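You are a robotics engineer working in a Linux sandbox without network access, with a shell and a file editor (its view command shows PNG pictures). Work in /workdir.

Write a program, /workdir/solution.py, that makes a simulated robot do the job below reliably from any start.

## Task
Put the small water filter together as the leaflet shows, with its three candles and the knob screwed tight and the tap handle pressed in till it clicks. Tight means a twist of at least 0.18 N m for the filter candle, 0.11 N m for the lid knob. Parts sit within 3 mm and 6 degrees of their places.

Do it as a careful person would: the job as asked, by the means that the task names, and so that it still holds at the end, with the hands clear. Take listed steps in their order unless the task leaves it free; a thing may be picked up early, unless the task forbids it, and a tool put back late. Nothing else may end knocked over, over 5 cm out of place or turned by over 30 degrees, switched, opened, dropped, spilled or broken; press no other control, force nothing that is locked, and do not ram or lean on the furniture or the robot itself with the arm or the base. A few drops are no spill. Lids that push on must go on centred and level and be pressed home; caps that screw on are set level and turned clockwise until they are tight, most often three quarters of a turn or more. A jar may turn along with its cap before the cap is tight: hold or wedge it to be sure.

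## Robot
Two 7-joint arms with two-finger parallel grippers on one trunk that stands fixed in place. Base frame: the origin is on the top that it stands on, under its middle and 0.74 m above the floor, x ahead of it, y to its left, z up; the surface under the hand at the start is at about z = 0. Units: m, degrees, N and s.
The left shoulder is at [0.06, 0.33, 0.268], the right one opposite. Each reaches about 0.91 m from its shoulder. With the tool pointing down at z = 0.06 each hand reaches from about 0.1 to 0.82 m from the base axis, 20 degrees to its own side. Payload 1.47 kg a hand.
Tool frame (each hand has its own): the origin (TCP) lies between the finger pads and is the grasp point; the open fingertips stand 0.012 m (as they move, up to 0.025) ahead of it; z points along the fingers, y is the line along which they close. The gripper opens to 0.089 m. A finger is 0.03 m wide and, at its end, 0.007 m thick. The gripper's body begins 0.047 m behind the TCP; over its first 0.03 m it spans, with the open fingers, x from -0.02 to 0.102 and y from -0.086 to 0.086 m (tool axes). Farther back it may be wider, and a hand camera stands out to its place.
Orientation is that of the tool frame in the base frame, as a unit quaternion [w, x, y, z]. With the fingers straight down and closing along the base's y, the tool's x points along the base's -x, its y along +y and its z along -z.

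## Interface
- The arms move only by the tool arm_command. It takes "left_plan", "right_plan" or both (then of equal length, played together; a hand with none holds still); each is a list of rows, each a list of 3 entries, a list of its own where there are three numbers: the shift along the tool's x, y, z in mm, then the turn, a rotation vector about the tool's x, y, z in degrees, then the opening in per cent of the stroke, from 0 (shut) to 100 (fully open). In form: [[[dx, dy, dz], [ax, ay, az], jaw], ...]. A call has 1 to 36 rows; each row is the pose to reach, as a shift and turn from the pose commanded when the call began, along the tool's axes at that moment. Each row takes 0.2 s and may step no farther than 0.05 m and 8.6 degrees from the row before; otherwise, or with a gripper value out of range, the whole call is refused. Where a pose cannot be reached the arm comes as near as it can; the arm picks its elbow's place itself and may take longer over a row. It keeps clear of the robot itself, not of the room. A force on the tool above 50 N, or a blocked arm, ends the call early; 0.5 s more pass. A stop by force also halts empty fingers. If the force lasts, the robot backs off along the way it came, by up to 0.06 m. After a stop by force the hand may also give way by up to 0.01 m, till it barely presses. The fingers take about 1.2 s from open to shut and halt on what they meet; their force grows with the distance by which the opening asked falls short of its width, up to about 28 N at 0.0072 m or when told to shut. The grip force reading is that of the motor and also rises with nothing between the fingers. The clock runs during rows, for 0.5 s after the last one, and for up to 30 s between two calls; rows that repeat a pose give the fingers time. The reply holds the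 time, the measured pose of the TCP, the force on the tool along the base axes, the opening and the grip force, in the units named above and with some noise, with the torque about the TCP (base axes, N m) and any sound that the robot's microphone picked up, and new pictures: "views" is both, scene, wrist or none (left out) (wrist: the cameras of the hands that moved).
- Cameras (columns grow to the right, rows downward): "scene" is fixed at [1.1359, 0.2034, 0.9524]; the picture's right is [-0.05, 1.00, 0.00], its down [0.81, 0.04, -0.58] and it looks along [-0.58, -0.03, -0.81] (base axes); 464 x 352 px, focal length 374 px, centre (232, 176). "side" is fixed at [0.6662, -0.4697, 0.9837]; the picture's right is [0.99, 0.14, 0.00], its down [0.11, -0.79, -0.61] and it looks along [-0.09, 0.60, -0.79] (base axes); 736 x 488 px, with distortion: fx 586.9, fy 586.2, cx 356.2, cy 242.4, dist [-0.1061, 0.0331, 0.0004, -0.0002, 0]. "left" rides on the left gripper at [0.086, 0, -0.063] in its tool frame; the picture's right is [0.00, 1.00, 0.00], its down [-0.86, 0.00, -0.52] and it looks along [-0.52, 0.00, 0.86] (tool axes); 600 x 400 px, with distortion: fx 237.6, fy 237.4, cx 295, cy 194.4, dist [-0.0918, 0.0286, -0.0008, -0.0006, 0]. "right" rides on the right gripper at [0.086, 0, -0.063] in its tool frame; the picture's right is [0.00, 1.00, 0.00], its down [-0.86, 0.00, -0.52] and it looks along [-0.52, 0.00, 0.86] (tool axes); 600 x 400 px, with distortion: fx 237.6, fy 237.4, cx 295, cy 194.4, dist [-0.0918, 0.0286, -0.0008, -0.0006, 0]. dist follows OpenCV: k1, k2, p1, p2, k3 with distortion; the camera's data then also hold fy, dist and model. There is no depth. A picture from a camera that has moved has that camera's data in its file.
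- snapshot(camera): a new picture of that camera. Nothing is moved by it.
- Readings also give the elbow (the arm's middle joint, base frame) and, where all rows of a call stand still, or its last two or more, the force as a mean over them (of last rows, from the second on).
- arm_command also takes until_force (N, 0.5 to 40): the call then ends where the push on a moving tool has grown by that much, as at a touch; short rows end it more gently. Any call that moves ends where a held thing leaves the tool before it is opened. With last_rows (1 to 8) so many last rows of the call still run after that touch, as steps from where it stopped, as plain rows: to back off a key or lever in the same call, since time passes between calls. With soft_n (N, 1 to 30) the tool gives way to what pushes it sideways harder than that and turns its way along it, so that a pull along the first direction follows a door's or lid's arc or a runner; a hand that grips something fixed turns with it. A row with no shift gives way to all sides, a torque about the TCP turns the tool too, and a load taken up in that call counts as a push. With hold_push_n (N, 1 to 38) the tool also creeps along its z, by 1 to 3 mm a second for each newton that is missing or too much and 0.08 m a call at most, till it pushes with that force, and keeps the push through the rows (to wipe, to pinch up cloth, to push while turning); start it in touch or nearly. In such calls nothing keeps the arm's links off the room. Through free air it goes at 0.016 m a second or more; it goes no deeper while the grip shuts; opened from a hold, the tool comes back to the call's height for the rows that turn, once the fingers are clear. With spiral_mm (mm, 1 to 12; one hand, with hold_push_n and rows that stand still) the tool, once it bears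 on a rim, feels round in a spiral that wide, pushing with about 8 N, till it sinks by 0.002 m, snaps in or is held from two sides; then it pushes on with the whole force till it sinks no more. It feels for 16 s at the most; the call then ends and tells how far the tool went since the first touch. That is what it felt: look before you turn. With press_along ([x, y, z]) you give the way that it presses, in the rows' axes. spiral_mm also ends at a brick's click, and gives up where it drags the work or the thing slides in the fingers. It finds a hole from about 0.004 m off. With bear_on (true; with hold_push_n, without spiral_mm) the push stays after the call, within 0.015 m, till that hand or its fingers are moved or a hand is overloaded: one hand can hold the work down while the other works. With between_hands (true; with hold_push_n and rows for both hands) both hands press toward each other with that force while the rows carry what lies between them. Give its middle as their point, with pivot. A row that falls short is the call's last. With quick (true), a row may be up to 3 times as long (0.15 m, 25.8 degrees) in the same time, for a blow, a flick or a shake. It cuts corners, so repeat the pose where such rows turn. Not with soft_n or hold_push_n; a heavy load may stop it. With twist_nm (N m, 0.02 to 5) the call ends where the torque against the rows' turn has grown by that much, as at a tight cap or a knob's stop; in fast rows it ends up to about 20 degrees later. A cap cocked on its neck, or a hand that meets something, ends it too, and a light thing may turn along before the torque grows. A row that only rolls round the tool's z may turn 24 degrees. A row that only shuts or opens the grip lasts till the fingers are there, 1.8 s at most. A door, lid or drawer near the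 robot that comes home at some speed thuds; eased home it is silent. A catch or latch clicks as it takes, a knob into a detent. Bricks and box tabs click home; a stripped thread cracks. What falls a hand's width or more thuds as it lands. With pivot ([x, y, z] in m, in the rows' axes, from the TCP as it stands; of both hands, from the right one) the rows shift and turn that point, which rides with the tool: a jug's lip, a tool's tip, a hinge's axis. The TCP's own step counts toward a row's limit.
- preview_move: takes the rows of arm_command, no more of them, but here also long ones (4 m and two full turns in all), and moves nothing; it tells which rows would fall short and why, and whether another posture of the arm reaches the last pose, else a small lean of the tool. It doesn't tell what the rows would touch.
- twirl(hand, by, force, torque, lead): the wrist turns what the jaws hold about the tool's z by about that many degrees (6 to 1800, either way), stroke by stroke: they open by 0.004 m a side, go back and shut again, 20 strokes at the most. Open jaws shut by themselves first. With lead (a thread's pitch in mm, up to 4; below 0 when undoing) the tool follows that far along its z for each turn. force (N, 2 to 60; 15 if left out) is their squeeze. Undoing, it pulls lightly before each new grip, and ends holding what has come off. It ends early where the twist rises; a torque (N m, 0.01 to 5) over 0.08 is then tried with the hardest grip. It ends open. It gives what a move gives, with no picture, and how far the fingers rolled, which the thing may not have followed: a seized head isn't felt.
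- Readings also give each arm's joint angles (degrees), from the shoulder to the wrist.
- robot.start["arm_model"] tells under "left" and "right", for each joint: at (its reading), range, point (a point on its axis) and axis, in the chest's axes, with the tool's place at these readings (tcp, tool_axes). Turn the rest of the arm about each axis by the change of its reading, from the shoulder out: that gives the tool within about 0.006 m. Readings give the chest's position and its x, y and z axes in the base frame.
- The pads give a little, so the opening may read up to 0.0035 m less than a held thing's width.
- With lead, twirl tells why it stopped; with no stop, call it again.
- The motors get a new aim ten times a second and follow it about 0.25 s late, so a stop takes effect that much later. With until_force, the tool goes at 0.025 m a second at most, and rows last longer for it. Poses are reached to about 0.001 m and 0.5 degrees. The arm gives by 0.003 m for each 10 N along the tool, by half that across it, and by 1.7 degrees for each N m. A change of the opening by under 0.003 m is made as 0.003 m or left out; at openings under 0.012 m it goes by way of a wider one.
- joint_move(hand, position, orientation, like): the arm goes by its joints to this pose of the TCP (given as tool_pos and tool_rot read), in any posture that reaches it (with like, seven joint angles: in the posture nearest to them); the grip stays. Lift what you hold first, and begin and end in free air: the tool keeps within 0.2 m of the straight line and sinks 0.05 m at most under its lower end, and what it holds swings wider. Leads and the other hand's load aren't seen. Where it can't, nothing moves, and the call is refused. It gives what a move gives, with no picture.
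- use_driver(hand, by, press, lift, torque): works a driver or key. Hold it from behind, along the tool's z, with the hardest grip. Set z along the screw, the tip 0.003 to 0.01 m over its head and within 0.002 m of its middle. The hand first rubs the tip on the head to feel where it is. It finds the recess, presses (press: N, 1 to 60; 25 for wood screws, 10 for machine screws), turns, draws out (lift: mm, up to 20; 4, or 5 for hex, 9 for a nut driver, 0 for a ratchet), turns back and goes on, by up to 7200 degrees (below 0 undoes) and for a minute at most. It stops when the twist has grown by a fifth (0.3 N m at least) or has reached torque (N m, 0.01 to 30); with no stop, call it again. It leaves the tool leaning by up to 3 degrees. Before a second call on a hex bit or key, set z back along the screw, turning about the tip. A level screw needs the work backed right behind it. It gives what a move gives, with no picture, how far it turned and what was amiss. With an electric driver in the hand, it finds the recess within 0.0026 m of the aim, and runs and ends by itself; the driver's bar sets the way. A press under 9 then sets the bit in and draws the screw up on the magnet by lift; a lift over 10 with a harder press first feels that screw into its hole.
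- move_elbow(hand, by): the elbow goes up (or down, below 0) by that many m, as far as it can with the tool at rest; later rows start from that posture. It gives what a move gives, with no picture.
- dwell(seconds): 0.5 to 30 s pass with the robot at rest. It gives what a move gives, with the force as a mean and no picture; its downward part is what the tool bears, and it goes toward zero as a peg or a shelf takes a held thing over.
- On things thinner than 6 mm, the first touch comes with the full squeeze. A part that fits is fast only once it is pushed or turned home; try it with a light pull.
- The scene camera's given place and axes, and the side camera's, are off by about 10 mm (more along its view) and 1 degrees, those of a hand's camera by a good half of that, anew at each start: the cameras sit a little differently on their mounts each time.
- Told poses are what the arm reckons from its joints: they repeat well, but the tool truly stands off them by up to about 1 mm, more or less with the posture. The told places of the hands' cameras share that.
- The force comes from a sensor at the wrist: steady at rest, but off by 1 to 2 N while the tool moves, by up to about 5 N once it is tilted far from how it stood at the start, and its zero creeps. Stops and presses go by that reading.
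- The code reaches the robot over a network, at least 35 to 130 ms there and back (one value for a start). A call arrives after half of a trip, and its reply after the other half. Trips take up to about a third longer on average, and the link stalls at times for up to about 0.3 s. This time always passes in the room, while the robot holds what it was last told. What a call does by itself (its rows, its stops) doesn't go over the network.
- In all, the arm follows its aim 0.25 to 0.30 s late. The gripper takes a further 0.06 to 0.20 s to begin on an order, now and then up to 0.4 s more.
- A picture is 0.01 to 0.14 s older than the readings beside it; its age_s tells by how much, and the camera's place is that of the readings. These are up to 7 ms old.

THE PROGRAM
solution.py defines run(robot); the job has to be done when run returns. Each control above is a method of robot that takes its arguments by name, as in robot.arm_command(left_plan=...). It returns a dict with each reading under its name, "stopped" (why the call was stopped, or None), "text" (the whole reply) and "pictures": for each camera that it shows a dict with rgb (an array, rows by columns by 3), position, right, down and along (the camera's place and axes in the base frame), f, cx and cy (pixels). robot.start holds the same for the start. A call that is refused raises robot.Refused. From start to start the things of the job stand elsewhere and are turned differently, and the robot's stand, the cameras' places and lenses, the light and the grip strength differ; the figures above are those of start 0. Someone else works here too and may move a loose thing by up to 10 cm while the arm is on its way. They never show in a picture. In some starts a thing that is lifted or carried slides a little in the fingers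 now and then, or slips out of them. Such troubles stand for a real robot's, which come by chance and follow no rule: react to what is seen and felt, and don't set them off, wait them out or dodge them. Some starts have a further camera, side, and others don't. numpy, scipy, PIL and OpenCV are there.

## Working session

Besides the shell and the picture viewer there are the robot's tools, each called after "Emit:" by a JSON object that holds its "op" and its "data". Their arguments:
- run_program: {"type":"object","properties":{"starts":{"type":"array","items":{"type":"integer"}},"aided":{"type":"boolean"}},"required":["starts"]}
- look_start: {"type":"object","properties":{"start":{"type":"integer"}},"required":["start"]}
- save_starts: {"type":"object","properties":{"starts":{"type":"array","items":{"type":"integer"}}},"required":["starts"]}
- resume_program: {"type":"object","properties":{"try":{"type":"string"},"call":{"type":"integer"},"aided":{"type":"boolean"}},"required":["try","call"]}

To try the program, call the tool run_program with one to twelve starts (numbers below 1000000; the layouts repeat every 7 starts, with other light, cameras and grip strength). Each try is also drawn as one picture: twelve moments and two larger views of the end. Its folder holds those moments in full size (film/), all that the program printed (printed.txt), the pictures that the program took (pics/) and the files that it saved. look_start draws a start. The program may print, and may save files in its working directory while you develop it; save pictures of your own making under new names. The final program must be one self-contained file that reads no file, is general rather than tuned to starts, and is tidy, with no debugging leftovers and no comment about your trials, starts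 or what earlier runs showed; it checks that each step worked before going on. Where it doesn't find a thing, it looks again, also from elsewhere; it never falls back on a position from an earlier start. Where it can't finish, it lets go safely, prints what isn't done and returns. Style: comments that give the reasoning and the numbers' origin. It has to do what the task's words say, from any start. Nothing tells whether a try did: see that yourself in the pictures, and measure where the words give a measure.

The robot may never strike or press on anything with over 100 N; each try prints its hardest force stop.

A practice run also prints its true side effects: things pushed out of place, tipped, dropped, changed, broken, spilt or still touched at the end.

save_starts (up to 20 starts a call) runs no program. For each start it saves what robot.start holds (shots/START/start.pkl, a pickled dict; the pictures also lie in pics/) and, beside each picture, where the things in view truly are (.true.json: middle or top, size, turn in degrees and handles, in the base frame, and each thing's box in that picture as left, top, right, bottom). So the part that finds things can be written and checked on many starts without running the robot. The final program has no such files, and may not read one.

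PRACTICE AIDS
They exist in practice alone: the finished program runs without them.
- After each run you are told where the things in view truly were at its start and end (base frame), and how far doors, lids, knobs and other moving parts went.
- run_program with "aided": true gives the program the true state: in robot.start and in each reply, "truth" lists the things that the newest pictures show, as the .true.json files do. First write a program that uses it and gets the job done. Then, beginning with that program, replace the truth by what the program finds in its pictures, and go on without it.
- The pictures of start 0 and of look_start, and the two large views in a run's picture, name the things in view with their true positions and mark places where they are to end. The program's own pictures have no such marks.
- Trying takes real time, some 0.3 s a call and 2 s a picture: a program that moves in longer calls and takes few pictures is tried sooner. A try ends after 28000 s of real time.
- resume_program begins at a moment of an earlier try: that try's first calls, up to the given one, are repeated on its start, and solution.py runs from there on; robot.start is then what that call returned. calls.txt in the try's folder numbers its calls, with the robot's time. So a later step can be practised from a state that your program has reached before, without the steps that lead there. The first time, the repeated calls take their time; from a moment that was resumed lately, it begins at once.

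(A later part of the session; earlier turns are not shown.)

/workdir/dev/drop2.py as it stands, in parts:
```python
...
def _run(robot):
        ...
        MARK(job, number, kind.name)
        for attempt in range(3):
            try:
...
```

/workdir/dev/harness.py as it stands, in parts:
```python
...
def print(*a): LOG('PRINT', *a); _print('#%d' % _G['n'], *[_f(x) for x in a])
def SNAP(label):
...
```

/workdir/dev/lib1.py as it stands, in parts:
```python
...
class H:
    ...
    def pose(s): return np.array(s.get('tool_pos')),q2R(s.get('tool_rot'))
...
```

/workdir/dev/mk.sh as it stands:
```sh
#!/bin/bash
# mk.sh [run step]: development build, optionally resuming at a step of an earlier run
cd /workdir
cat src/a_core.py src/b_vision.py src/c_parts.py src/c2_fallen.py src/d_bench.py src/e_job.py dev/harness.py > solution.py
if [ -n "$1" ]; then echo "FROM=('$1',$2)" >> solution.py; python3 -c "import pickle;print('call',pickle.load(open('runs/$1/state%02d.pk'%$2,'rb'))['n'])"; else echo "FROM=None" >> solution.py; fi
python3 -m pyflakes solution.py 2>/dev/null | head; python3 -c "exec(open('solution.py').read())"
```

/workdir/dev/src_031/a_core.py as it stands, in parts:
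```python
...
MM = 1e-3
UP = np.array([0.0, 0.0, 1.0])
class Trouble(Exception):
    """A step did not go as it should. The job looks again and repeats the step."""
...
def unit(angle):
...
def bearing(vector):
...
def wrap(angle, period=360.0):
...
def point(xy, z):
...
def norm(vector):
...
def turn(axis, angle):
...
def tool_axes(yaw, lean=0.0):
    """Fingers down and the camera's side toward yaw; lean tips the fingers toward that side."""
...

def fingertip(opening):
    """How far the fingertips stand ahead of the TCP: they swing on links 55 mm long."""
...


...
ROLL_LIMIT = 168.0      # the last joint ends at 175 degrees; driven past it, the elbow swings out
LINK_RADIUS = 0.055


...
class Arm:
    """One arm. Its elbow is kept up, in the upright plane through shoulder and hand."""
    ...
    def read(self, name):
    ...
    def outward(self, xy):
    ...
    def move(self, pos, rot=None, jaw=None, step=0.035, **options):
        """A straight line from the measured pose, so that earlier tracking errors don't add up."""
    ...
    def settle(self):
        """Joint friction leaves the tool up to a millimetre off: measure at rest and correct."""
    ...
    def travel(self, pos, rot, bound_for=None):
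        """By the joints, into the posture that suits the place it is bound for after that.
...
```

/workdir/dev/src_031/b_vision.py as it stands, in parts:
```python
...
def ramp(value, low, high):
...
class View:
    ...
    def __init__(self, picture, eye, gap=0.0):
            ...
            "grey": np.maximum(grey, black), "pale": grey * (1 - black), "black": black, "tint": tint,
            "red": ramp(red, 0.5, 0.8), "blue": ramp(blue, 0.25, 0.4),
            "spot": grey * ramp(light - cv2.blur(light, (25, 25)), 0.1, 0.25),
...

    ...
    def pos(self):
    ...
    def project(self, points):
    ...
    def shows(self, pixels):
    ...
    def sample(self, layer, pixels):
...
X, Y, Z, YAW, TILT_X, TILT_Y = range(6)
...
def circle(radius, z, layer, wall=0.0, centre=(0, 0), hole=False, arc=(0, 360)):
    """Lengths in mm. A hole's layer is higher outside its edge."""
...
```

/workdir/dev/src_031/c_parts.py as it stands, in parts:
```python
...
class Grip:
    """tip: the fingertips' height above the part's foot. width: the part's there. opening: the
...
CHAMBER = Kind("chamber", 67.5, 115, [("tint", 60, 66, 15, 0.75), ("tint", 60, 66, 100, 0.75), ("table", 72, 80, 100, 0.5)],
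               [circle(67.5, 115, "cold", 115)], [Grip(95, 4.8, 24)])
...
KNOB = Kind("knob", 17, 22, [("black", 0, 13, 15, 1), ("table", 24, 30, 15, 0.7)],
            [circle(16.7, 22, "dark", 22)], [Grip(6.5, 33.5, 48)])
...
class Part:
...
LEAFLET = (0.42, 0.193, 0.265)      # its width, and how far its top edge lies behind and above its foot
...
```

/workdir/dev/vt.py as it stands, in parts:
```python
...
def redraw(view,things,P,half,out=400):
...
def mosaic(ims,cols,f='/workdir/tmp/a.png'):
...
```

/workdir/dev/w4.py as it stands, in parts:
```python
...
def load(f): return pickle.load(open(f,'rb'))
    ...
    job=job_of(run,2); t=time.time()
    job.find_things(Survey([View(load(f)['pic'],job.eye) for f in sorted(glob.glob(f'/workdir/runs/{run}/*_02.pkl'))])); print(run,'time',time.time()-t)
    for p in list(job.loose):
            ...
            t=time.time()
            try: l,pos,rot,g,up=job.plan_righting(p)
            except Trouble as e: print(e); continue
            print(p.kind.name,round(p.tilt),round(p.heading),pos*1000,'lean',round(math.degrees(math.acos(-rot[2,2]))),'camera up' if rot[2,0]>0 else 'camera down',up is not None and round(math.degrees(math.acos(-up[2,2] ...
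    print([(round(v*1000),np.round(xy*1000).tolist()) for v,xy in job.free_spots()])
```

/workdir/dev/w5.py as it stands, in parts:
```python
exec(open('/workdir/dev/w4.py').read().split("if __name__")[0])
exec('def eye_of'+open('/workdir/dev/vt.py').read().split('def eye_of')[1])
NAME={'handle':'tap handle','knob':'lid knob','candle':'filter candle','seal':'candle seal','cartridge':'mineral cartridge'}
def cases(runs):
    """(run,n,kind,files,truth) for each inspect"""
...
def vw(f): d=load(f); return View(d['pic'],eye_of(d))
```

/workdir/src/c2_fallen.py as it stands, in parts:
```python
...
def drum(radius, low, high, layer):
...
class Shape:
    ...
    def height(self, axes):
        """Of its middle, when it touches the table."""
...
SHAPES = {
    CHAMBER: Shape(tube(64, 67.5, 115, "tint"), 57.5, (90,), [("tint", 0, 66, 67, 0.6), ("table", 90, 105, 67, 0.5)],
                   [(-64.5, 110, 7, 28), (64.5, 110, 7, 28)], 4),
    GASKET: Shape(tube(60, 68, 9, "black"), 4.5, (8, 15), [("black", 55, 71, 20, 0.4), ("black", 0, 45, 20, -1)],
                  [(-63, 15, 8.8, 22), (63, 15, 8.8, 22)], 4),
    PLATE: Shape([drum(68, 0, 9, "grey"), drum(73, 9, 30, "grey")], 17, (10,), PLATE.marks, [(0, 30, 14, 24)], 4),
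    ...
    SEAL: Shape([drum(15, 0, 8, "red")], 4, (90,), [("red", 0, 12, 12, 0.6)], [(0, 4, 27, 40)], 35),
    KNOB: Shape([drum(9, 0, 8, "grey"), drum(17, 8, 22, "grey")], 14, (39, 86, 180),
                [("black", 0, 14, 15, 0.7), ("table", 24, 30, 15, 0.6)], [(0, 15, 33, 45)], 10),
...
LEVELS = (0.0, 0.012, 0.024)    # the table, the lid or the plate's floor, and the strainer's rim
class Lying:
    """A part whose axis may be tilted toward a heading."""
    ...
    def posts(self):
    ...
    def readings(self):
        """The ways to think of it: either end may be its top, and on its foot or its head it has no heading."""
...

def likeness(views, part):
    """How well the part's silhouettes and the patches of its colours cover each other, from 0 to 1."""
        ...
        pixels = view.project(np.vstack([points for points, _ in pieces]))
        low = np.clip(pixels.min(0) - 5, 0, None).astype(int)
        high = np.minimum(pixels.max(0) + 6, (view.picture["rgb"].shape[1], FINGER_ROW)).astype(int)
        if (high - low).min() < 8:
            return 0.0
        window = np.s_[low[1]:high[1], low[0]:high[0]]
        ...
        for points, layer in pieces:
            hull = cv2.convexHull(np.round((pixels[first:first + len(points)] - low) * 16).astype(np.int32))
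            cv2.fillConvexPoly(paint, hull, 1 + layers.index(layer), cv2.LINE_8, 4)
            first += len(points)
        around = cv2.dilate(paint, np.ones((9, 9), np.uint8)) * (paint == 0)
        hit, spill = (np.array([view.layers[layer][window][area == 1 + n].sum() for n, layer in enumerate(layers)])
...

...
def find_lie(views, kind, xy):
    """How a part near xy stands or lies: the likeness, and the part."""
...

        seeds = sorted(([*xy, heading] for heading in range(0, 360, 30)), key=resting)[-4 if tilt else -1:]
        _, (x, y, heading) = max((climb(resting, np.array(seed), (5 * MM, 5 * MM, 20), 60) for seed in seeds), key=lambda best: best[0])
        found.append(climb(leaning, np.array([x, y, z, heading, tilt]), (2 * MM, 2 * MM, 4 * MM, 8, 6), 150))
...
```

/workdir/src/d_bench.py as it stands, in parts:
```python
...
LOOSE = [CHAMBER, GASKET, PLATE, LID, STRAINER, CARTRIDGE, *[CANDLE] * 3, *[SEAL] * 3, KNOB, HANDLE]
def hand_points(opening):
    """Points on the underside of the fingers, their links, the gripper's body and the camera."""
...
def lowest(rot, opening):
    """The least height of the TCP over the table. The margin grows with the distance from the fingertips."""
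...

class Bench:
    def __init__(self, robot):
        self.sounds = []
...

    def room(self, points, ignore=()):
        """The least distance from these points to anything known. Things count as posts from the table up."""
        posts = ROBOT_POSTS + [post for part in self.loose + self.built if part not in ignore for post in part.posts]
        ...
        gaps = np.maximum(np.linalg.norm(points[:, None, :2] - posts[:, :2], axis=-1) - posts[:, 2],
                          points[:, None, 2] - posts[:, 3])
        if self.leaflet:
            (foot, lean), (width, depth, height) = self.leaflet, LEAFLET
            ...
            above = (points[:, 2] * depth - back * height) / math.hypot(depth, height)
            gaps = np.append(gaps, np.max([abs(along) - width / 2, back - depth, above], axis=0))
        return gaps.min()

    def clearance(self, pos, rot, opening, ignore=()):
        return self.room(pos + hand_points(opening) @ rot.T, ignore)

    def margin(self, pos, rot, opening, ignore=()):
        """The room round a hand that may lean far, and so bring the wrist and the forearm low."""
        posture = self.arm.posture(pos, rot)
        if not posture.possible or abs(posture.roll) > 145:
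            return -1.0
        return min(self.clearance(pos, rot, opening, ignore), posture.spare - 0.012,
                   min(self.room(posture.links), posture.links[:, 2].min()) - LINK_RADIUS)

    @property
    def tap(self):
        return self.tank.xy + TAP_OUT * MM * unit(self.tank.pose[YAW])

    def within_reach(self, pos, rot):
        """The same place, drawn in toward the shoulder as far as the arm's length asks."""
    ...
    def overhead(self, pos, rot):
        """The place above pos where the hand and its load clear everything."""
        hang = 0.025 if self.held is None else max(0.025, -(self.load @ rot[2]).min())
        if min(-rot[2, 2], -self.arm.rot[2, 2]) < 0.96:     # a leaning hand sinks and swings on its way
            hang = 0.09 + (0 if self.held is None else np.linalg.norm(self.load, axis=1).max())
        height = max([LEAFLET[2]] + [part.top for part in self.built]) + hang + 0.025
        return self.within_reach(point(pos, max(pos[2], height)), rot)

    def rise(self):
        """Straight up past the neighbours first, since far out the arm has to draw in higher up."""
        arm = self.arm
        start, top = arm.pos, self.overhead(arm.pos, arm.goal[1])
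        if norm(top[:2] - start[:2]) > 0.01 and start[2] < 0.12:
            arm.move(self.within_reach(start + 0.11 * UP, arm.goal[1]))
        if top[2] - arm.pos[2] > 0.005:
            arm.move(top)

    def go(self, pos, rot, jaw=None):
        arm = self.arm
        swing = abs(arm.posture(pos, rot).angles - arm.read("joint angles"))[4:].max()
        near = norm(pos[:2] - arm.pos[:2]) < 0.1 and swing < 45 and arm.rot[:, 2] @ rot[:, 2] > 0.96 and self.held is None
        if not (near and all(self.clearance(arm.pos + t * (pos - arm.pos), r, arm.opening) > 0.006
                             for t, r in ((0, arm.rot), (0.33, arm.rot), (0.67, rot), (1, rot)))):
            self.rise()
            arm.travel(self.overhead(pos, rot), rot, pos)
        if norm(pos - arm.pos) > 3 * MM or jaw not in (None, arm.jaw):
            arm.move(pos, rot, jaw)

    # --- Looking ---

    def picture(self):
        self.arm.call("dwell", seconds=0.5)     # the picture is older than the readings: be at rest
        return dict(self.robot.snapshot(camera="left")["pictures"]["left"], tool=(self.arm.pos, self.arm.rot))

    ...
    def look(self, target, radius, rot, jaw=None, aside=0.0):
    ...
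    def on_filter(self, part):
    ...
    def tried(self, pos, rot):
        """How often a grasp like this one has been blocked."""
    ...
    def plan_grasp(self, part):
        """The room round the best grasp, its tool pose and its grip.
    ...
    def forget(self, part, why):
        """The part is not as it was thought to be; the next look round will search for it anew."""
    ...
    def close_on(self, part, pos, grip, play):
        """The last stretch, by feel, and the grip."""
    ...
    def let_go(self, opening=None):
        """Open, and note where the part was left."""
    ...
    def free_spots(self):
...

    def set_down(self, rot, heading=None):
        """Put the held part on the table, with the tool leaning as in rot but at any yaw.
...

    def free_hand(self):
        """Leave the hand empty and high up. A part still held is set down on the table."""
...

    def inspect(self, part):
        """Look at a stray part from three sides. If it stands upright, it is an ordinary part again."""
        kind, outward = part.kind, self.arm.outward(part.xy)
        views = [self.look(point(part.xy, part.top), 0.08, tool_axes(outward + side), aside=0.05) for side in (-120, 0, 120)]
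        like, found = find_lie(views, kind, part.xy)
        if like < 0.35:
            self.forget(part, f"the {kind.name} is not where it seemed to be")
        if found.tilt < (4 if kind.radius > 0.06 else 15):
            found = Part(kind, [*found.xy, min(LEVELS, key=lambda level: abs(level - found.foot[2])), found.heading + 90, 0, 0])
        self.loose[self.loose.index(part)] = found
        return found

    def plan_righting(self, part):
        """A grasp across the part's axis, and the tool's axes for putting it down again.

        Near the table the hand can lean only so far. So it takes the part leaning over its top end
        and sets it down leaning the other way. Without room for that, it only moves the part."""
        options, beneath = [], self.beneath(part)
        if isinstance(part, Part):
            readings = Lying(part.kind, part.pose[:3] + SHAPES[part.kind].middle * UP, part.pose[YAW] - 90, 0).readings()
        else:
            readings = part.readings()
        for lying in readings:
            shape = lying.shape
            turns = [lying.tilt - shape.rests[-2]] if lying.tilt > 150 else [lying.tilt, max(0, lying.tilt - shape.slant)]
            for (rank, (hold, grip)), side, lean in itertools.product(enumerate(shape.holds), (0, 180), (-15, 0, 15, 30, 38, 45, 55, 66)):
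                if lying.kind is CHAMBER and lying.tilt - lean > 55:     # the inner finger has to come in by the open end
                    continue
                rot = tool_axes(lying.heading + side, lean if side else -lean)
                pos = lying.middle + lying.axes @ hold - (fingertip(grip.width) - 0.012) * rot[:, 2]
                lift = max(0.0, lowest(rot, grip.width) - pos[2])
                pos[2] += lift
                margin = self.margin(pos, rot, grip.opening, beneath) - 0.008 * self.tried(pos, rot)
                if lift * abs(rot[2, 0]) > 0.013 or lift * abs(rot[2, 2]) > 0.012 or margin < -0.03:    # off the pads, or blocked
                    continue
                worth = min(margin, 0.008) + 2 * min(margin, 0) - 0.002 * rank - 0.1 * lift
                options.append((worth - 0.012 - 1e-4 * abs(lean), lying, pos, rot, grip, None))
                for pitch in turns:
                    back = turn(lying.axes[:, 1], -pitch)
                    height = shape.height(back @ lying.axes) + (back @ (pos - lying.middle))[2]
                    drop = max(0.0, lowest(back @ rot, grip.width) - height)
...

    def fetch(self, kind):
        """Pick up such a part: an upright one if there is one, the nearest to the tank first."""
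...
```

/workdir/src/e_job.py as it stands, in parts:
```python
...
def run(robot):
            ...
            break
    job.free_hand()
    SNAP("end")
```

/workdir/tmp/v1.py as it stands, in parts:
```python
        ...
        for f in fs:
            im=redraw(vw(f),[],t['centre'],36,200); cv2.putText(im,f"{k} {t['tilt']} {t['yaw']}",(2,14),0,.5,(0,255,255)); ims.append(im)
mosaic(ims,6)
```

View /workdir/tmp/a.png

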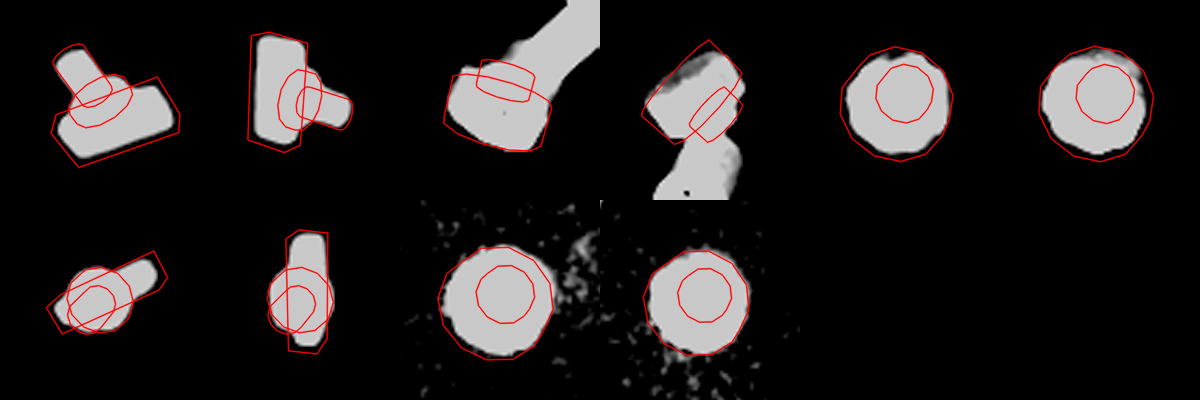

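```bash
cd /workdir; python3 - <<'E'
def sub(f,old,new):
    s=open(f).read(); assert s.count(old)==1,(f,old,s.count(old)); open(f,'w').write(s.replace(old,new))
F='src/c2_fallen.py'; B='src/b_vision.py'
sub(B,'''"red": ramp(red, 0.5, 0.8),''','''"dull": np.maximum(grey, ramp(light, -0.45, -0.75)), "red": ramp(red, 0.5, 0.8),''')
sub(F,'''drum(9, 0, 8, "grey"), drum(17, 8, 22, "grey")''','''drum(9, 0, 8, "dull"), drum(17, 8, 22, "dull")''')
sub(F,'''        low = np.clip(pixels.min(0) - 5, 0, None).astype(int)
        high = np.minimum(pixels.max(0) + 6, (view''','''        low = np.clip(pixels.min(0) - RING, 0, None).astype(int)
        high = np.minimum(pixels.max(0) + RING, (view''')
sub(F,'''        if (high - low).min() < 8:
            return 0.0''','''        if (high - low).min() < RING + 4:
            return 0.0''')
sub(F,'''            hull = cv2.convexHull(np.round((pixels[first:first + len(points)] - low) * 16).astype(np.int32))
''','''            corners = pixels[first:first + len(points)] - low
            spokes = corners - corners.mean(0)
            corners -= INSET * spokes / (np.linalg.norm(spokes, axis=1, keepdims=True) + 1e-9)
            hull = cv2.convexHull(np.round(corners * 16).astype(np.int32))
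''')
sub(F,"np.ones((9, 9), np.uint8)","np.ones((2 * RING + 1,) * 2, np.uint8)")
sub(F,'''def likeness(views, part):''','''RING = 10       # pixels round a silhouette that should not have its colour
INSET = 1.1     # pixels by which a painted silhouette comes out wider than the patch in a picture


def likeness(views, part):''')
sub(F,"seeds = sorted(([*xy, heading] for heading in range(0, 360, 30)), key=resting)[-4 if tilt else -1:]","seeds = [[*xy, heading] for heading in range(0, 360 if tilt else 180, 45)]")
sub(F,"(5 * MM, 5 * MM, 20), 60)","(5 * MM, 5 * MM, 20), 40)")
E
cat > tmp/v3.py <<'E'
exec(open('/workdir/dev/w5.py').read())
C=pickle.load(open('/workdir/tmp/cases.pk','rb')); K={k.name:k for k in LOOSE}
RING,INSET=int(sys.argv[1]),float(sys.argv[2]); last=[]
def LOG(*a): last[:]=a
out={}; t0=time.time(); rng=np.random.default_rng(0)
for run,n,k,fs,t in C:
    if k not in ('knob','handle','seal') or len(out.get((k,round(t['tilt'],-1)),[]))>6: continue
    v,p=find_lie([vw(f) for f in fs],K[k],np.array(t['centre'][:2])+rng.normal(0,.003,2))
    good=[s for tl,s in last[2] if abs(abs(wrap(tl))-t['tilt'])<20]; bad=[s for tl,s in last[2] if abs(abs(wrap(tl))-t['tilt'])>=20]
    he=wrap(p.heading-t['yaw']+90,180 if t['tilt']>170 or k=='seal' else 360) if t['tilt']>20 else 0
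    out.setdefault((k,round(t['tilt'],-1)),[]).append(f"{v:.2f}/{max(good+[0])-max(bad):+.2f}/{p.tilt-t['tilt']:.0f}/{he:.0f}")
print(RING,INSET,round(time.time()-t0))
for k,v in out.items(): print(' ',k,' '.join(v))
E
(python3 tmp/v3.py 10 1.1 > tmp/o1 &  python3 tmp/v3.py 10 0.6 > tmp/o2; wait); cat tmp/o1 tmp/o2
```

```text
10 1.1 81
  ('handle', 110) 0.88/+0.19/5/1 0.89/+0.22/3/1 0.90/+0.22/4/-1 0.89/+0.20/3/-1 0.61/+0.19/2/-0 0.58/+0.16/0/-1 0.59/+0.18/2/-0
  ('seal', 0) 0.89/+0.39/1/0 0.60/+0.24/0/0 0.60/+0.22/0/0 0.60/+0.24/0/0
  ('knob', 80) 0.69/-0.01/-84/-4 0.91/+0.08/2/175 0.92/+0.08/0/-16 0.92/+0.09/0/165 0.91/+0.08/-1/-15 0.59/-0.02/-84/-43
  ('knob', 0) 0.93/+0.01/0/0 0.94/+0.01/0/0 0.94/+0.00/0/0 0.93/+0.01/0/0 0.94/+0.01/0/0 0.92/+0.01/0/0 0.95/+0.01/0/0
  ('handle', 180) 0.85/+0.18/-0/4 0.84/+0.16/-1/4 0.84/+0.15/-0/2 0.84/+0.13/-0/1
  ('seal', 90) 0.93/+0.43/0/1
10 0.6 78
  ('handle', 110) 0.86/+0.17/6/0 0.87/+0.20/5/0 0.87/+0.19/1/0 0.87/+0.18/3/-0 0.58/+0.16/0/0 0.56/+0.14/1/-1 0.57/+0.15/2/1
  ('seal', 0) 0.91/+0.40/0/0 0.61/+0.24/0/0 0.62/+0.23/0/0 0.62/+0.26/0/0
  ('knob', 80) 0.70/+0.00/-1/-14 0.92/+0.10/3/177 0.93/+0.10/1/-14 0.92/+0.10/1/168 0.92/+0.11/2/-14 0.60/-0.02/-45/-18
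  ('knob', 0) 0.94/+0.00/0/0 0.95/+0.01/0/0 0.95/+0.01/0/0 0.94/+0.00/0/0 0.94/+0.00/0/0 0.94/+0.01/0/0 0.95/+0.01/1/0
  ('handle', 180) 0.82/+0.16/-1/3 0.82/+0.16/-0/2 0.83/+0.14/-0/2 0.83/+0.13/-0/3
  ('seal', 90) 0.91/+0.43/-0/-1
```

```bash
cd /workdir; cat > tmp/v4.py <<'E'
exec(open('/workdir/dev/w5.py').read())
C=pickle.load(open('/workdir/tmp/cases.pk','rb')); ims=[]
def crop(v,c,lab,h=26):
    im=redraw(v,[],c,h,200); im=np.clip(255*(im/255.)**.7*1.3,0,255).astype('uint8'); cv2.putText(im,lab,(2,14),0,.45,(0,0,255)); return im
sel=[c for c in C if c[2]=='knob' and c[4]['tilt']>70]
for run,n,k,fs,t in (sel[1],sel[2]):
    for f in fs: ims.append(crop(vw(f),t['centre'],f"{t['tilt']} {t['yaw']}"))
for run in ('030_start3','030_start5'):
    V=[vw(f) for f in sorted(glob.glob(f'/workdir/runs/{run}/*_02.pkl'))]
    t=[t for f in sorted(glob.glob(f'/workdir/runs/{run}/*_02.pkl')) for t in load(f)['truth'] if t['name']=='lid knob'][0]; c=np.array(t['centre'])
    for v in sorted((v for v in V if v.shows(v.project(c))),key=lambda v:norm(v.pos[:2]-c[:2]))[:3]: ims.append(crop(v,c,f"{t['tilt']} far",16))
for f in sorted(glob.glob('/workdir/runs/032_start1/*12down.pkl'))[:6]:
    d=load(f); t=[t for t in d['truth'] if t['name']=='lid knob'][0]; ims.append(crop(vw(f),t['centre'],f"held {t['tilt']}",60))
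mosaic(ims,6)
E
python3 tmp/v4.py
```

```text
(no output)
```

View /workdir/tmp/a.png

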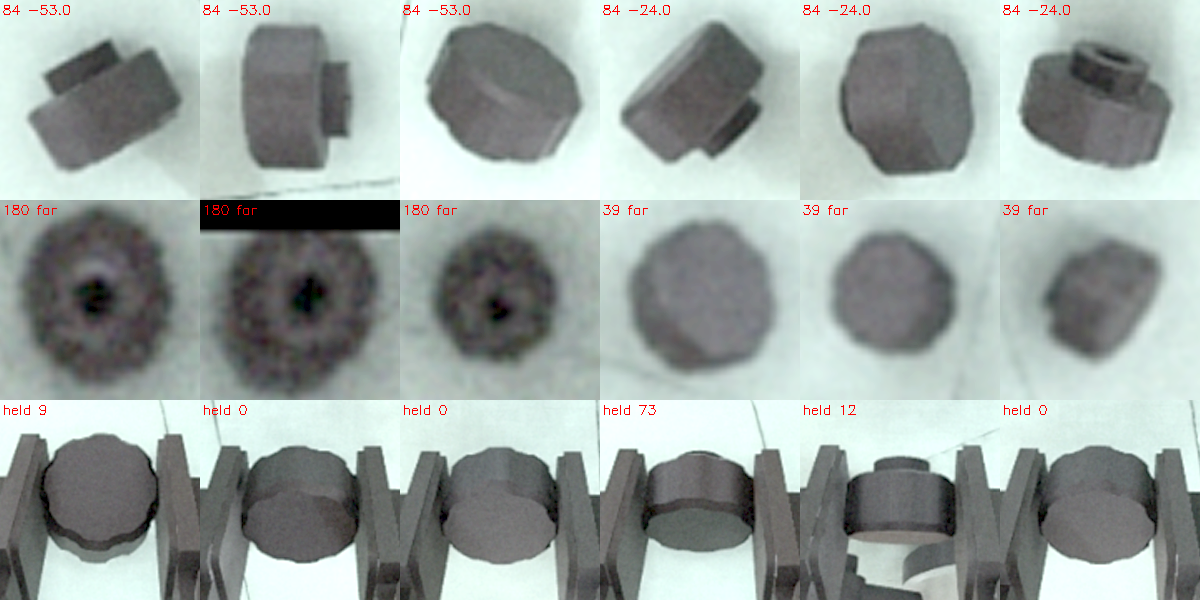

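```bash
cd /workdir; python3 - <<'E'
def sub(f,old,new):
    s=open(f).read(); assert s.count(old)==1,(f,old,s.count(old)); open(f,'w').write(s.replace(old,new))
def between(f,a,b,new):
    s=open(f).read(); i=s.index(a); j=s.index(b,i); open(f,'w').write(s[:i]+new+s[j:])
A='src/a_core.py'; F='src/c2_fallen.py'; D='src/d_bench.py'; J='src/e_job.py'
sub(F,'''drum(9, 0, 8, "dull"), drum(17, 8, 22, "dull")], 14, (39, 86, 180)''','''drum(8.5, 0, 7, "dull"), drum(17, 7, 20, "dull"), drum(15, 20, 22, "dull")], 14, (39, 84, 180)''')
sub(F,"INSET = 1.1 ","INSET = 0.8 ")
sub(A,'''LINK_RADIUS = 0.055
''','''LINK_RADII = np.array([0.05, 0.055, 0.065, 0.1, 0.1, 0.09, 0.08])   # see Arm.posture; the wrist's motor stands far out
''')
sub(A,'''def fingertip(opening):''','''def leans(rot):
    return rot[2, 2] > -0.95


def erect(rot):
    """The upright hand with the same yaw, in place of one that leans far."""
    return tool_axes(bearing(rot[:, 1]) + 90) if leans(rot) else rot


def fingertip(opening):''')
between(D,"    def margin(self,","    @property\n    def tap",'''    def margin(self, pos, rot, opening, ignore=()):
        """The room round a hand that may lean far, and so bring the wrist and the forearm low."""
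        posture = self.arm.posture(pos, rot)
        roll, pitch, twist = posture.roll, posture.angles[5], posture.angles[4]
        if not posture.possible or abs(roll) > 145 or not 15 < pitch < 125 or abs(twist) > 75:
            return -1.0
        if abs(wrap(bearing(rot[:, 1]) + 90 - self.arm.outward(pos))) > 150:
            return -1.0
        links = np.minimum(self.gaps(posture.links), posture.links[:, 2]) - LINK_RADII
        return min(self.clearance(pos, rot, opening, ignore), posture.spare - 0.012, links.min())

''')
sub(D,'''    def room(self, points, ignore=()):
        """The least distance from these points to anything known.''','''    def gaps(self, points, ignore=()):
        """The distance from each point to the nearest known thing.''')
sub(D,'''                          points[:, None, 2] - posts[:, 3])
''','''                          points[:, None, 2] - posts[:, 3]).min(1)
''')
sub(D,'''            gaps = np.append(gaps, np.max([abs(along) - width / 2, back - depth, above], axis=0))
        return gaps.min()''','''            gaps = np.minimum(gaps, np.max([abs(along) - width / 2, back - depth, above], axis=0))
        return gaps''')
sub(D,"return self.room(pos + hand_points(opening) @ rot.T, ignore)","return self.gaps(pos + hand_points(opening) @ rot.T, ignore).min()")
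between(D,"        if min(-rot[2, 2], -self.arm.rot[2, 2]) < 0.96:","        height = max([LEAFLET","")
between(D,"    def rise(self):","    # --- Looking ---",'''    def rise(self):
        """Straight up past the neighbours first, since higher up the arm may draw in or give up its lean."""
        arm = self.arm
        start, rot = arm.pos, arm.goal[1]
        top = self.overhead(start, erect(rot))
        if (norm(top[:2] - start[:2]) > 0.01 or leans(rot)) and start[2] < 0.12:
            arm.move(self.within_reach(start + 0.11 * UP, rot))
        if top[2] - arm.pos[2] > 0.005 or leans(rot):
            arm.move(top, erect(rot))

    def go(self, pos, rot, jaw=None):
        """A far lean is taken on only on the way down: so the posture stays the one foreseen."""
        arm = self.arm
        swing = abs(arm.posture(pos, rot).angles - arm.read("joint angles"))[4:].max()
        near = norm(pos[:2] - arm.pos[:2]) < 0.1 and swing < 45 and not (leans(rot) or leans(arm.rot) or self.held)
        if not (near and all(self.clearance(arm.pos + t * (pos - arm.pos), r, arm.opening) > 0.006
                             for t, r in ((0, arm.rot), (0.33, arm.rot), (0.67, rot), (1, rot)))):
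            self.rise()
            arm.travel(self.overhead(pos, erect(rot)), erect(rot), pos)
            if leans(rot) and pos[2] < 0.14:
                arm.move(self.within_reach(point(pos, 0.15), rot), rot, jaw)
        if norm(pos - arm.pos) > 3 * MM or jaw not in (None, arm.jaw):
            arm.move(pos, rot, jaw)

''')
between(D,"    def set_down(self,","    def free_hand(self):",'''    def set_down(self, rot, sequels=()):
        """Put the held part on the table, with the tool leaning as in rot but at any yaw.

        sequels: grasps, as (shift of the TCP, axes, opening), one of which is to have room there afterwards."""
        arm, opening, radius = self.arm, self.grip.opening, self.held.kind.radius
        z, options = max(-(self.load @ rot[2]).min(), lowest(rot, self.grip.width)), []
        for (room, xy), yaw in itertools.product(self.free_spots(), range(0, 360, 20)):
            spin = turn(UP, yaw)
            pos = point(xy - (spin @ rot)[:2] @ self.load.mean(0), z)
            margin = self.margin(pos, spin @ rot, opening)
            if room > radius and margin > 0.003:
                after = max((self.margin(pos + spin @ shift, spin @ axes, gap) for shift, axes, gap in sequels), default=1.0)
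                strain = abs(arm.posture(pos, spin @ rot).angles[4:] - (0, 60, 0)).sum()
                options.append((min(margin, 0.025) + np.clip(after, -0.05, 0.03) + 0.15 * room - 3e-5 * strain, pos, spin @ rot, margin, after))
        if not options:
            raise Trouble("there is no room on the table")
        _, pos, rot, margin, after = max(options, key=lambda option: option[0])
        LOG("set down", pos * 1000, round(margin * 1000), round(after * 1000), arm.posture(pos, rot).angles)
        self.go(pos + 0.025 * UP, rot)
        arm.settle()
        SNAP("down")
        arm.move(pos - 0.005 * UP, until_force=3)
        LOG("put", (arm.pos - pos) * 1000, arm.read("joint angles"))
        part = Lying(self.held.kind, arm.pos + arm.rot @ self.load.mean(0), 0, 0)
        self.let_go()
        self.loose.append(part)
        self.rise()
        return part

''')
between(D,"    def inspect(self,","    def fetch(self,",'''    def inspect(self, part):
        """Look at a stray part aslant from all round. If it stands upright, it is an ordinary part again."""
        kind, middle = part.kind, point(part.xy, part.top)
        views = [self.look(middle, max(0.055, kind.height), tool_axes(self.arm.outward(part.xy) + side), aside=0.085)
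                 for side in (-135, -45, 45, 135)]
        views = [view for view in views if view.shows(view.project(part.middle + part.shape.points @ part.axes.T)).mean() > 0.9]
        like, found = find_lie(views, kind, part.xy) if len(views) > 1 else (0, None)
        if like < 0.35:
            self.forget(part, f"the {kind.name} is not where it seemed to be")
        if kind is KNOB and abs(found.tilt - 90) > 70:      # its silhouettes are alike either way up, but its hole shows
            hole, ring = (np.mean([view.sample("light", view.project(point(found.xy, found.top) + circle(radius, 0, None).points))
                                   for view in views]) for radius in (1.5, 11))
            LOG("hole", float(hole / ring))
            found = Lying(kind, found.middle, 0, 180 * (hole < 0.7 * ring))
        if found.tilt < (4 if kind.radius > 0.06 else 15):
            level = min(LEVELS, key=lambda level: abs(level - found.middle[2] + found.shape.middle))
            found = Part(kind, [*found.xy, level, found.heading + 90, 0, 0])
        self.loose[self.loose.index(part)] = found
        return found

    def plan_righting(self, part):
        """The best grasp that has room, and the grasps that would right the part if they had room."""
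        grasps, beneath = list(righting_grasps(part)), self.beneath(part)

        def worth(grasp):
            margin = self.margin(grasp.pos, grasp.rot, grasp.grip.opening, beneath) - 0.008 * self.tried(grasp.pos, grasp.rot)
            return min(margin, 0.008) + 4 * min(margin - 0.002, 0) - grasp.cost

        best = max(grasps, key=worth)
        if worth(best) < -0.12:
            self.forget(part, f"the {part.kind.name} lies where it cannot be taken")
        return best, sorted((grasp for grasp in grasps if grasp.then is not None), key=lambda grasp: grasp.cost)[:8]

    def make_ready(self, part):
        """Stand a part up if it has fallen, and move it into the open if it is hemmed in or far out."""
        arm = self.arm
        for _ in range(6):
            if isinstance(part, Lying):
                part = self.inspect(part)
            if isinstance(part, Part) and (self.on_filter(part) or self.plan_grasp(part)[0] > 0):
                return part
            grasp, sequels = self.plan_righting(part)
            lying, pos, rot, grip = grasp.lying, grasp.pos, grasp.rot, grasp.grip
            LOG("righting", pos * 1000, "lean", round(math.degrees(math.acos(-rot[2, 2]))), grasp.then is not None and round(math.degrees(math.acos(-grasp.then[2, 2]))), arm.posture(pos, rot).angles, round(self.margin(pos, rot, grip.opening, self.beneath(part)) * 1000), round(grip.width * 1000))
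            above = pos - 0.045 * rot[:, 2] if part.kind is CHAMBER else point(pos, max(pos[2], part.top) + 0.035)
            while self.clearance(above, rot, grip.opening, [part]) < 0.008:
                above = above + 0.01 * UP
            self.go(above, rot, grip.opening)
            self.close_on(part, pos, grip, 5 * MM)
            LOG("took", arm.opening * 1000, arm.read("joint angles"))
            self.held_foot, self.held_axes = arm.rot.T @ (lying.foot - arm.pos), arm.rot.T @ lying.axes
            self.load = (lying.middle - arm.pos + lying.shape.points @ lying.axes.T) @ arm.rot
            self.rise()
            if grasp.then is None:
                part = self.set_down(rot, [(other.pos - pos, other.rot, other.grip.opening) for other in sequels])
            else:
                part = self.set_down(grasp.then)
        self.forget(part, f"the {part.kind.name} does not stand up")

''')
sub(D,'''class Bench:
''','''class Grasp:
    """cost: in metres of room given up for it. then: the tool's axes for setting the part down more upright."""

    def __init__(self, lying, pos, rot, grip, cost, then=None):
        self.lying, self.pos, self.rot, self.grip, self.cost, self.then = lying, pos, rot, grip, cost, then


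def righting_grasps(part):
    """Near the table the hand can lean only so far. So it takes a fallen part leaning over its top
    end, and sets it down leaning the other way. The other grasps only serve to move the part."""
    if isinstance(part, Part):
        part = Lying(part.kind, part.pose[:3] + SHAPES[part.kind].middle * UP, part.pose[YAW] - 90, 0)
    for lying in part.readings():
        shape, tilt = lying.shape, lying.tilt
        holds = [(hold, grip, (0, 180)) for hold, grip in shape.holds]
        if lying.kind.radius < 0.02 and tilt > 0:       # a small part can be moved end to end too
            span = shape.points @ lying.axes.T @ point(unit(lying.heading), 0)
            holds.append((lying.axes.T @ point(unit(lying.heading) * (span.max() + span.min()) / 2, 0),
                          Grip(0, np.ptp(span) / MM - 2, np.ptp(span) / MM + 10), (90, 270)))
        for rank, (hold, grip, sides) in enumerate(holds):
            for side, lean in itertools.product(sides, (-30, -15, 0, 15, 30, 38, 45, 55, 66)):
                rot = tool_axes(lying.heading + side, lean if side == 180 else -lean)
                pos = lying.middle + lying.axes @ hold - (fingertip(grip.width) - 0.012) * rot[:, 2]
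                lift = max(0.0, lowest(rot, grip.width) - pos[2])
                pos[2] += lift
                if lift * abs(rot[2]).max() > 0.0145 or lying.kind is CHAMBER and tilt - lean > 55:
                    continue    # off the pads, or the inner finger would not come in by the chamber's open end
                cost = 0.002 * rank + 0.1 * lift
                yield Grasp(lying, pos, rot, grip, cost + 0.012 + 1e-4 * abs(lean))
                # From its head a part is only tipped onto its side, and may drop farther.
                full = tilt - shape.rests[-2] if tilt > 150 else tilt
                for pitch in (full, 0.8 * full if tilt > 150 else full - shape.slant) if tilt and side % 180 == 0 else ():
                    back = turn(lying.axes[:, 1], -pitch)
                    drop = lowest(back @ rot, grip.width) - shape.height(back @ lying.axes) - (back @ (pos - lying.middle))[2]
                    if drop < (0.003 if shape.slant < 8 and tilt < 150 else 0.012) and abs(pitch - lean) < 67 and pitch > 0:
                        yield Grasp(lying, pos, rot, grip, cost + 0.3 * max(drop, 0) + 1e-4 * (full - pitch)
                                    + 5e-7 * (lean ** 2 + (pitch - lean) ** 2), back @ rot)


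class Bench:
''')
sub(J,'''    job.free_hand()
    SNAP("end")''','''    try:
        job.free_hand()
    except (Trouble, robot.Refused) as trouble:
        print(f"clearing the hands: {trouble}")
    SNAP("end")''')
s=open('dev/w4.py').read(); i=s.index("            try: l,pos"); j=s.index("    print([(round(v*1000)")
s=s[:i]+'''            try: g,seq=job.plan_righting(p)
            except Trouble as e: print(e); continue
            L=lambda r: round(math.degrees(math.acos(-r[2,2])))*(1 if r[2,0]>0 else -1)
            print(p.kind.name,round(p.tilt),round(p.heading),g.pos*1000,'lean',L(g.rot),g.then is not None and L(g.then),job.arm.posture(g.pos,g.rot).angles,round(job.margin(g.pos,g.rot,g.grip.opening,job.beneath(p))*1000,1),round(g.grip.width*1000),[(L(q.rot),L(q.then)) for q in seq],round(time.time()-t,1))
'''+s[j:]
open('dev/w4.py','w').write(s)
E
sed -i 's/RING,INSET=.*; last=\[\]/last=[]/; s/print(RING,INSET,/print(/' tmp/v3.py; sed -i "s/if k not in ('knob','handle','seal')/if k not in ('knob',)/" tmp/v3.py
(python3 tmp/v3.py > tmp/o1 & for r in 030_start3 030_start4; do python3 dev/w4.py $r | grep -v "^   lie\|stray\|^\[\|found" | cut -c1-260; done; wait); cat tmp/o1
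```

```text
030_start3 time 70.46233940124512
chamber 90 32 [ 384.5 -122.1   76.6] lean -45 45 [ 69.7  35.6   0.   99.8 -48.7  66.3 -49.3] 38.3 7 [(-45, 45), (45, -45), (-45, 45), (45, -45), (-38, 52), (38, -52), (-38, 52), (38, -52)] 0.1
candle 90 272 [512.2 419.3  29.7] lean 45 -45 [  6.   26.4   0.  124.2 -58.1  55.3 143. ] 12.6 39 [(45, -45), (-38, 52), (38, -52), (55, -35), (-30, 60), (-38, 48), (38, -48), (45, -41)] 0.1
candle 90 340 [542.8 168.7  30.4] lean -30 60 [18.9 46.5  0.  81.5 -0.8 81.9 -1.3] 10.3 39 [(45, -45), (-38, 52), (38, -52), (-30, 60), (55, -35), (-38, 48), (38, -48), (45, -41)] 0.1
knob 38 68 [453.9 313.8  29.6] lean -15 13 [ -2.7  12.5   0.  138.5  22.6  37.7  46. ] 19.1 33 [(-30, 8), (30, -8), (-38, 0), (38, 0), (-15, 13), (15, -13), (-15, 23), (15, -23)] 0.1
handle 110 3 [569.5 108.8  26.2] lean 0 False [ 23.5  32.5   0.  108.    0.   39.5  26. ] 2.9 38 [(66, -39)] 0.0
030_start4 time 65.82875752449036
cartridge 91 149 [471.6 441.9  43.7] lean 15 -66 [-16.    8.8   0.  144.6  34.7  19.5 -79.3] 32.7 14 [(45, -46), (-45, 46), (-38, 53), (38, -53), (55, -36), (-30, 61), (30, -61), (66, -25)] 0.0
candle 90 206 [602.  405.7  30.4] lean -30 False [-11.2  54.    0.   68.2   7.3  87.   12.8] -9.7 39 [(45, -45), (-38, 52), (38, -52), (-30, 60), (55, -35), (-38, 48), (38, -48), (45, -41)] 0.1
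seal 89 -27 [759.2 363.2  26.8] lean 0 54 [ -2.7  62.1   0.   54.8   0.   63.1 -29.3] 1.1 27 [(45, -9), (45, -11), (38, -16), (-38, 16), (-38, 18), (38, -18), (55, 1), (55, -1)] 0.1
knob 84 287 [629.6 161.7  30.6] lean -38 36 [ 27.   62.9   0.   55.4 -26.1  90.3 -38.9] 13.7 33 [(55, -19), (45, -29), (66, -18), (-38, 36), (38, -36), (66, -8), (55, -29), (-30, 44)] 0.1
handle 179 245 [557.6 248.7  29.7] lean 45 -11 [  -6.2   40.9    0.    98.1   39.3   72.9 -144. ] 3.5 38 [(45, -11), (45, -11), (55, -1), (55, -1), (-38, 18), (-38, 18), (38, -18), (38, -18)] 0.1
43
  ('knob', 80) 0.70/+0.00/-1/-14 0.93/+0.14/1/177 0.92/+0.07/2/-14 0.93/+0.08/1/165 0.93/+0.09/-0/-14 0.59/-0.01/-84/-71
  ('knob', 0) 0.94/+0.01/0/0 0.95/+0.01/0/0 0.95/+0.01/1/0 0.94/+0.01/1/0 0.95/+0.01/0/0 0.93/+0.01/0/0 0.95/+0.00/0/0
```

```bash
cd /workdir; sed -i 's/for attempt in range(3):/for attempt in range(2):/' dev/drop2.py; dev/mk.sh; cat dev/drop2.py >> solution.py; echo "SEED=1; DROPS=(KNOB,HANDLE,CANDLE,CARTRIDGE,SEAL)" >> solution.py; python3 -c "exec(open('solution.py').read())"
cat > dev/g.sh <<'E'
#!/bin/bash
# g.sh run: short righting log
echo "== $1"; grep " righting\|set down\|PRINT\|STOOD\|TRUTH down\|hole\|REFUSED" /workdir/runs/$1/log.txt | sed 's/  */ /g; s/ t[0-9]* / /; s/; the commanded.*//; s/tool \[[^]]*\] //; s/\.[0-9]\([] ]\)/\1/g' | cut -c1-120
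E
chmod +x dev/g.sh
```

```text
(no output)
```

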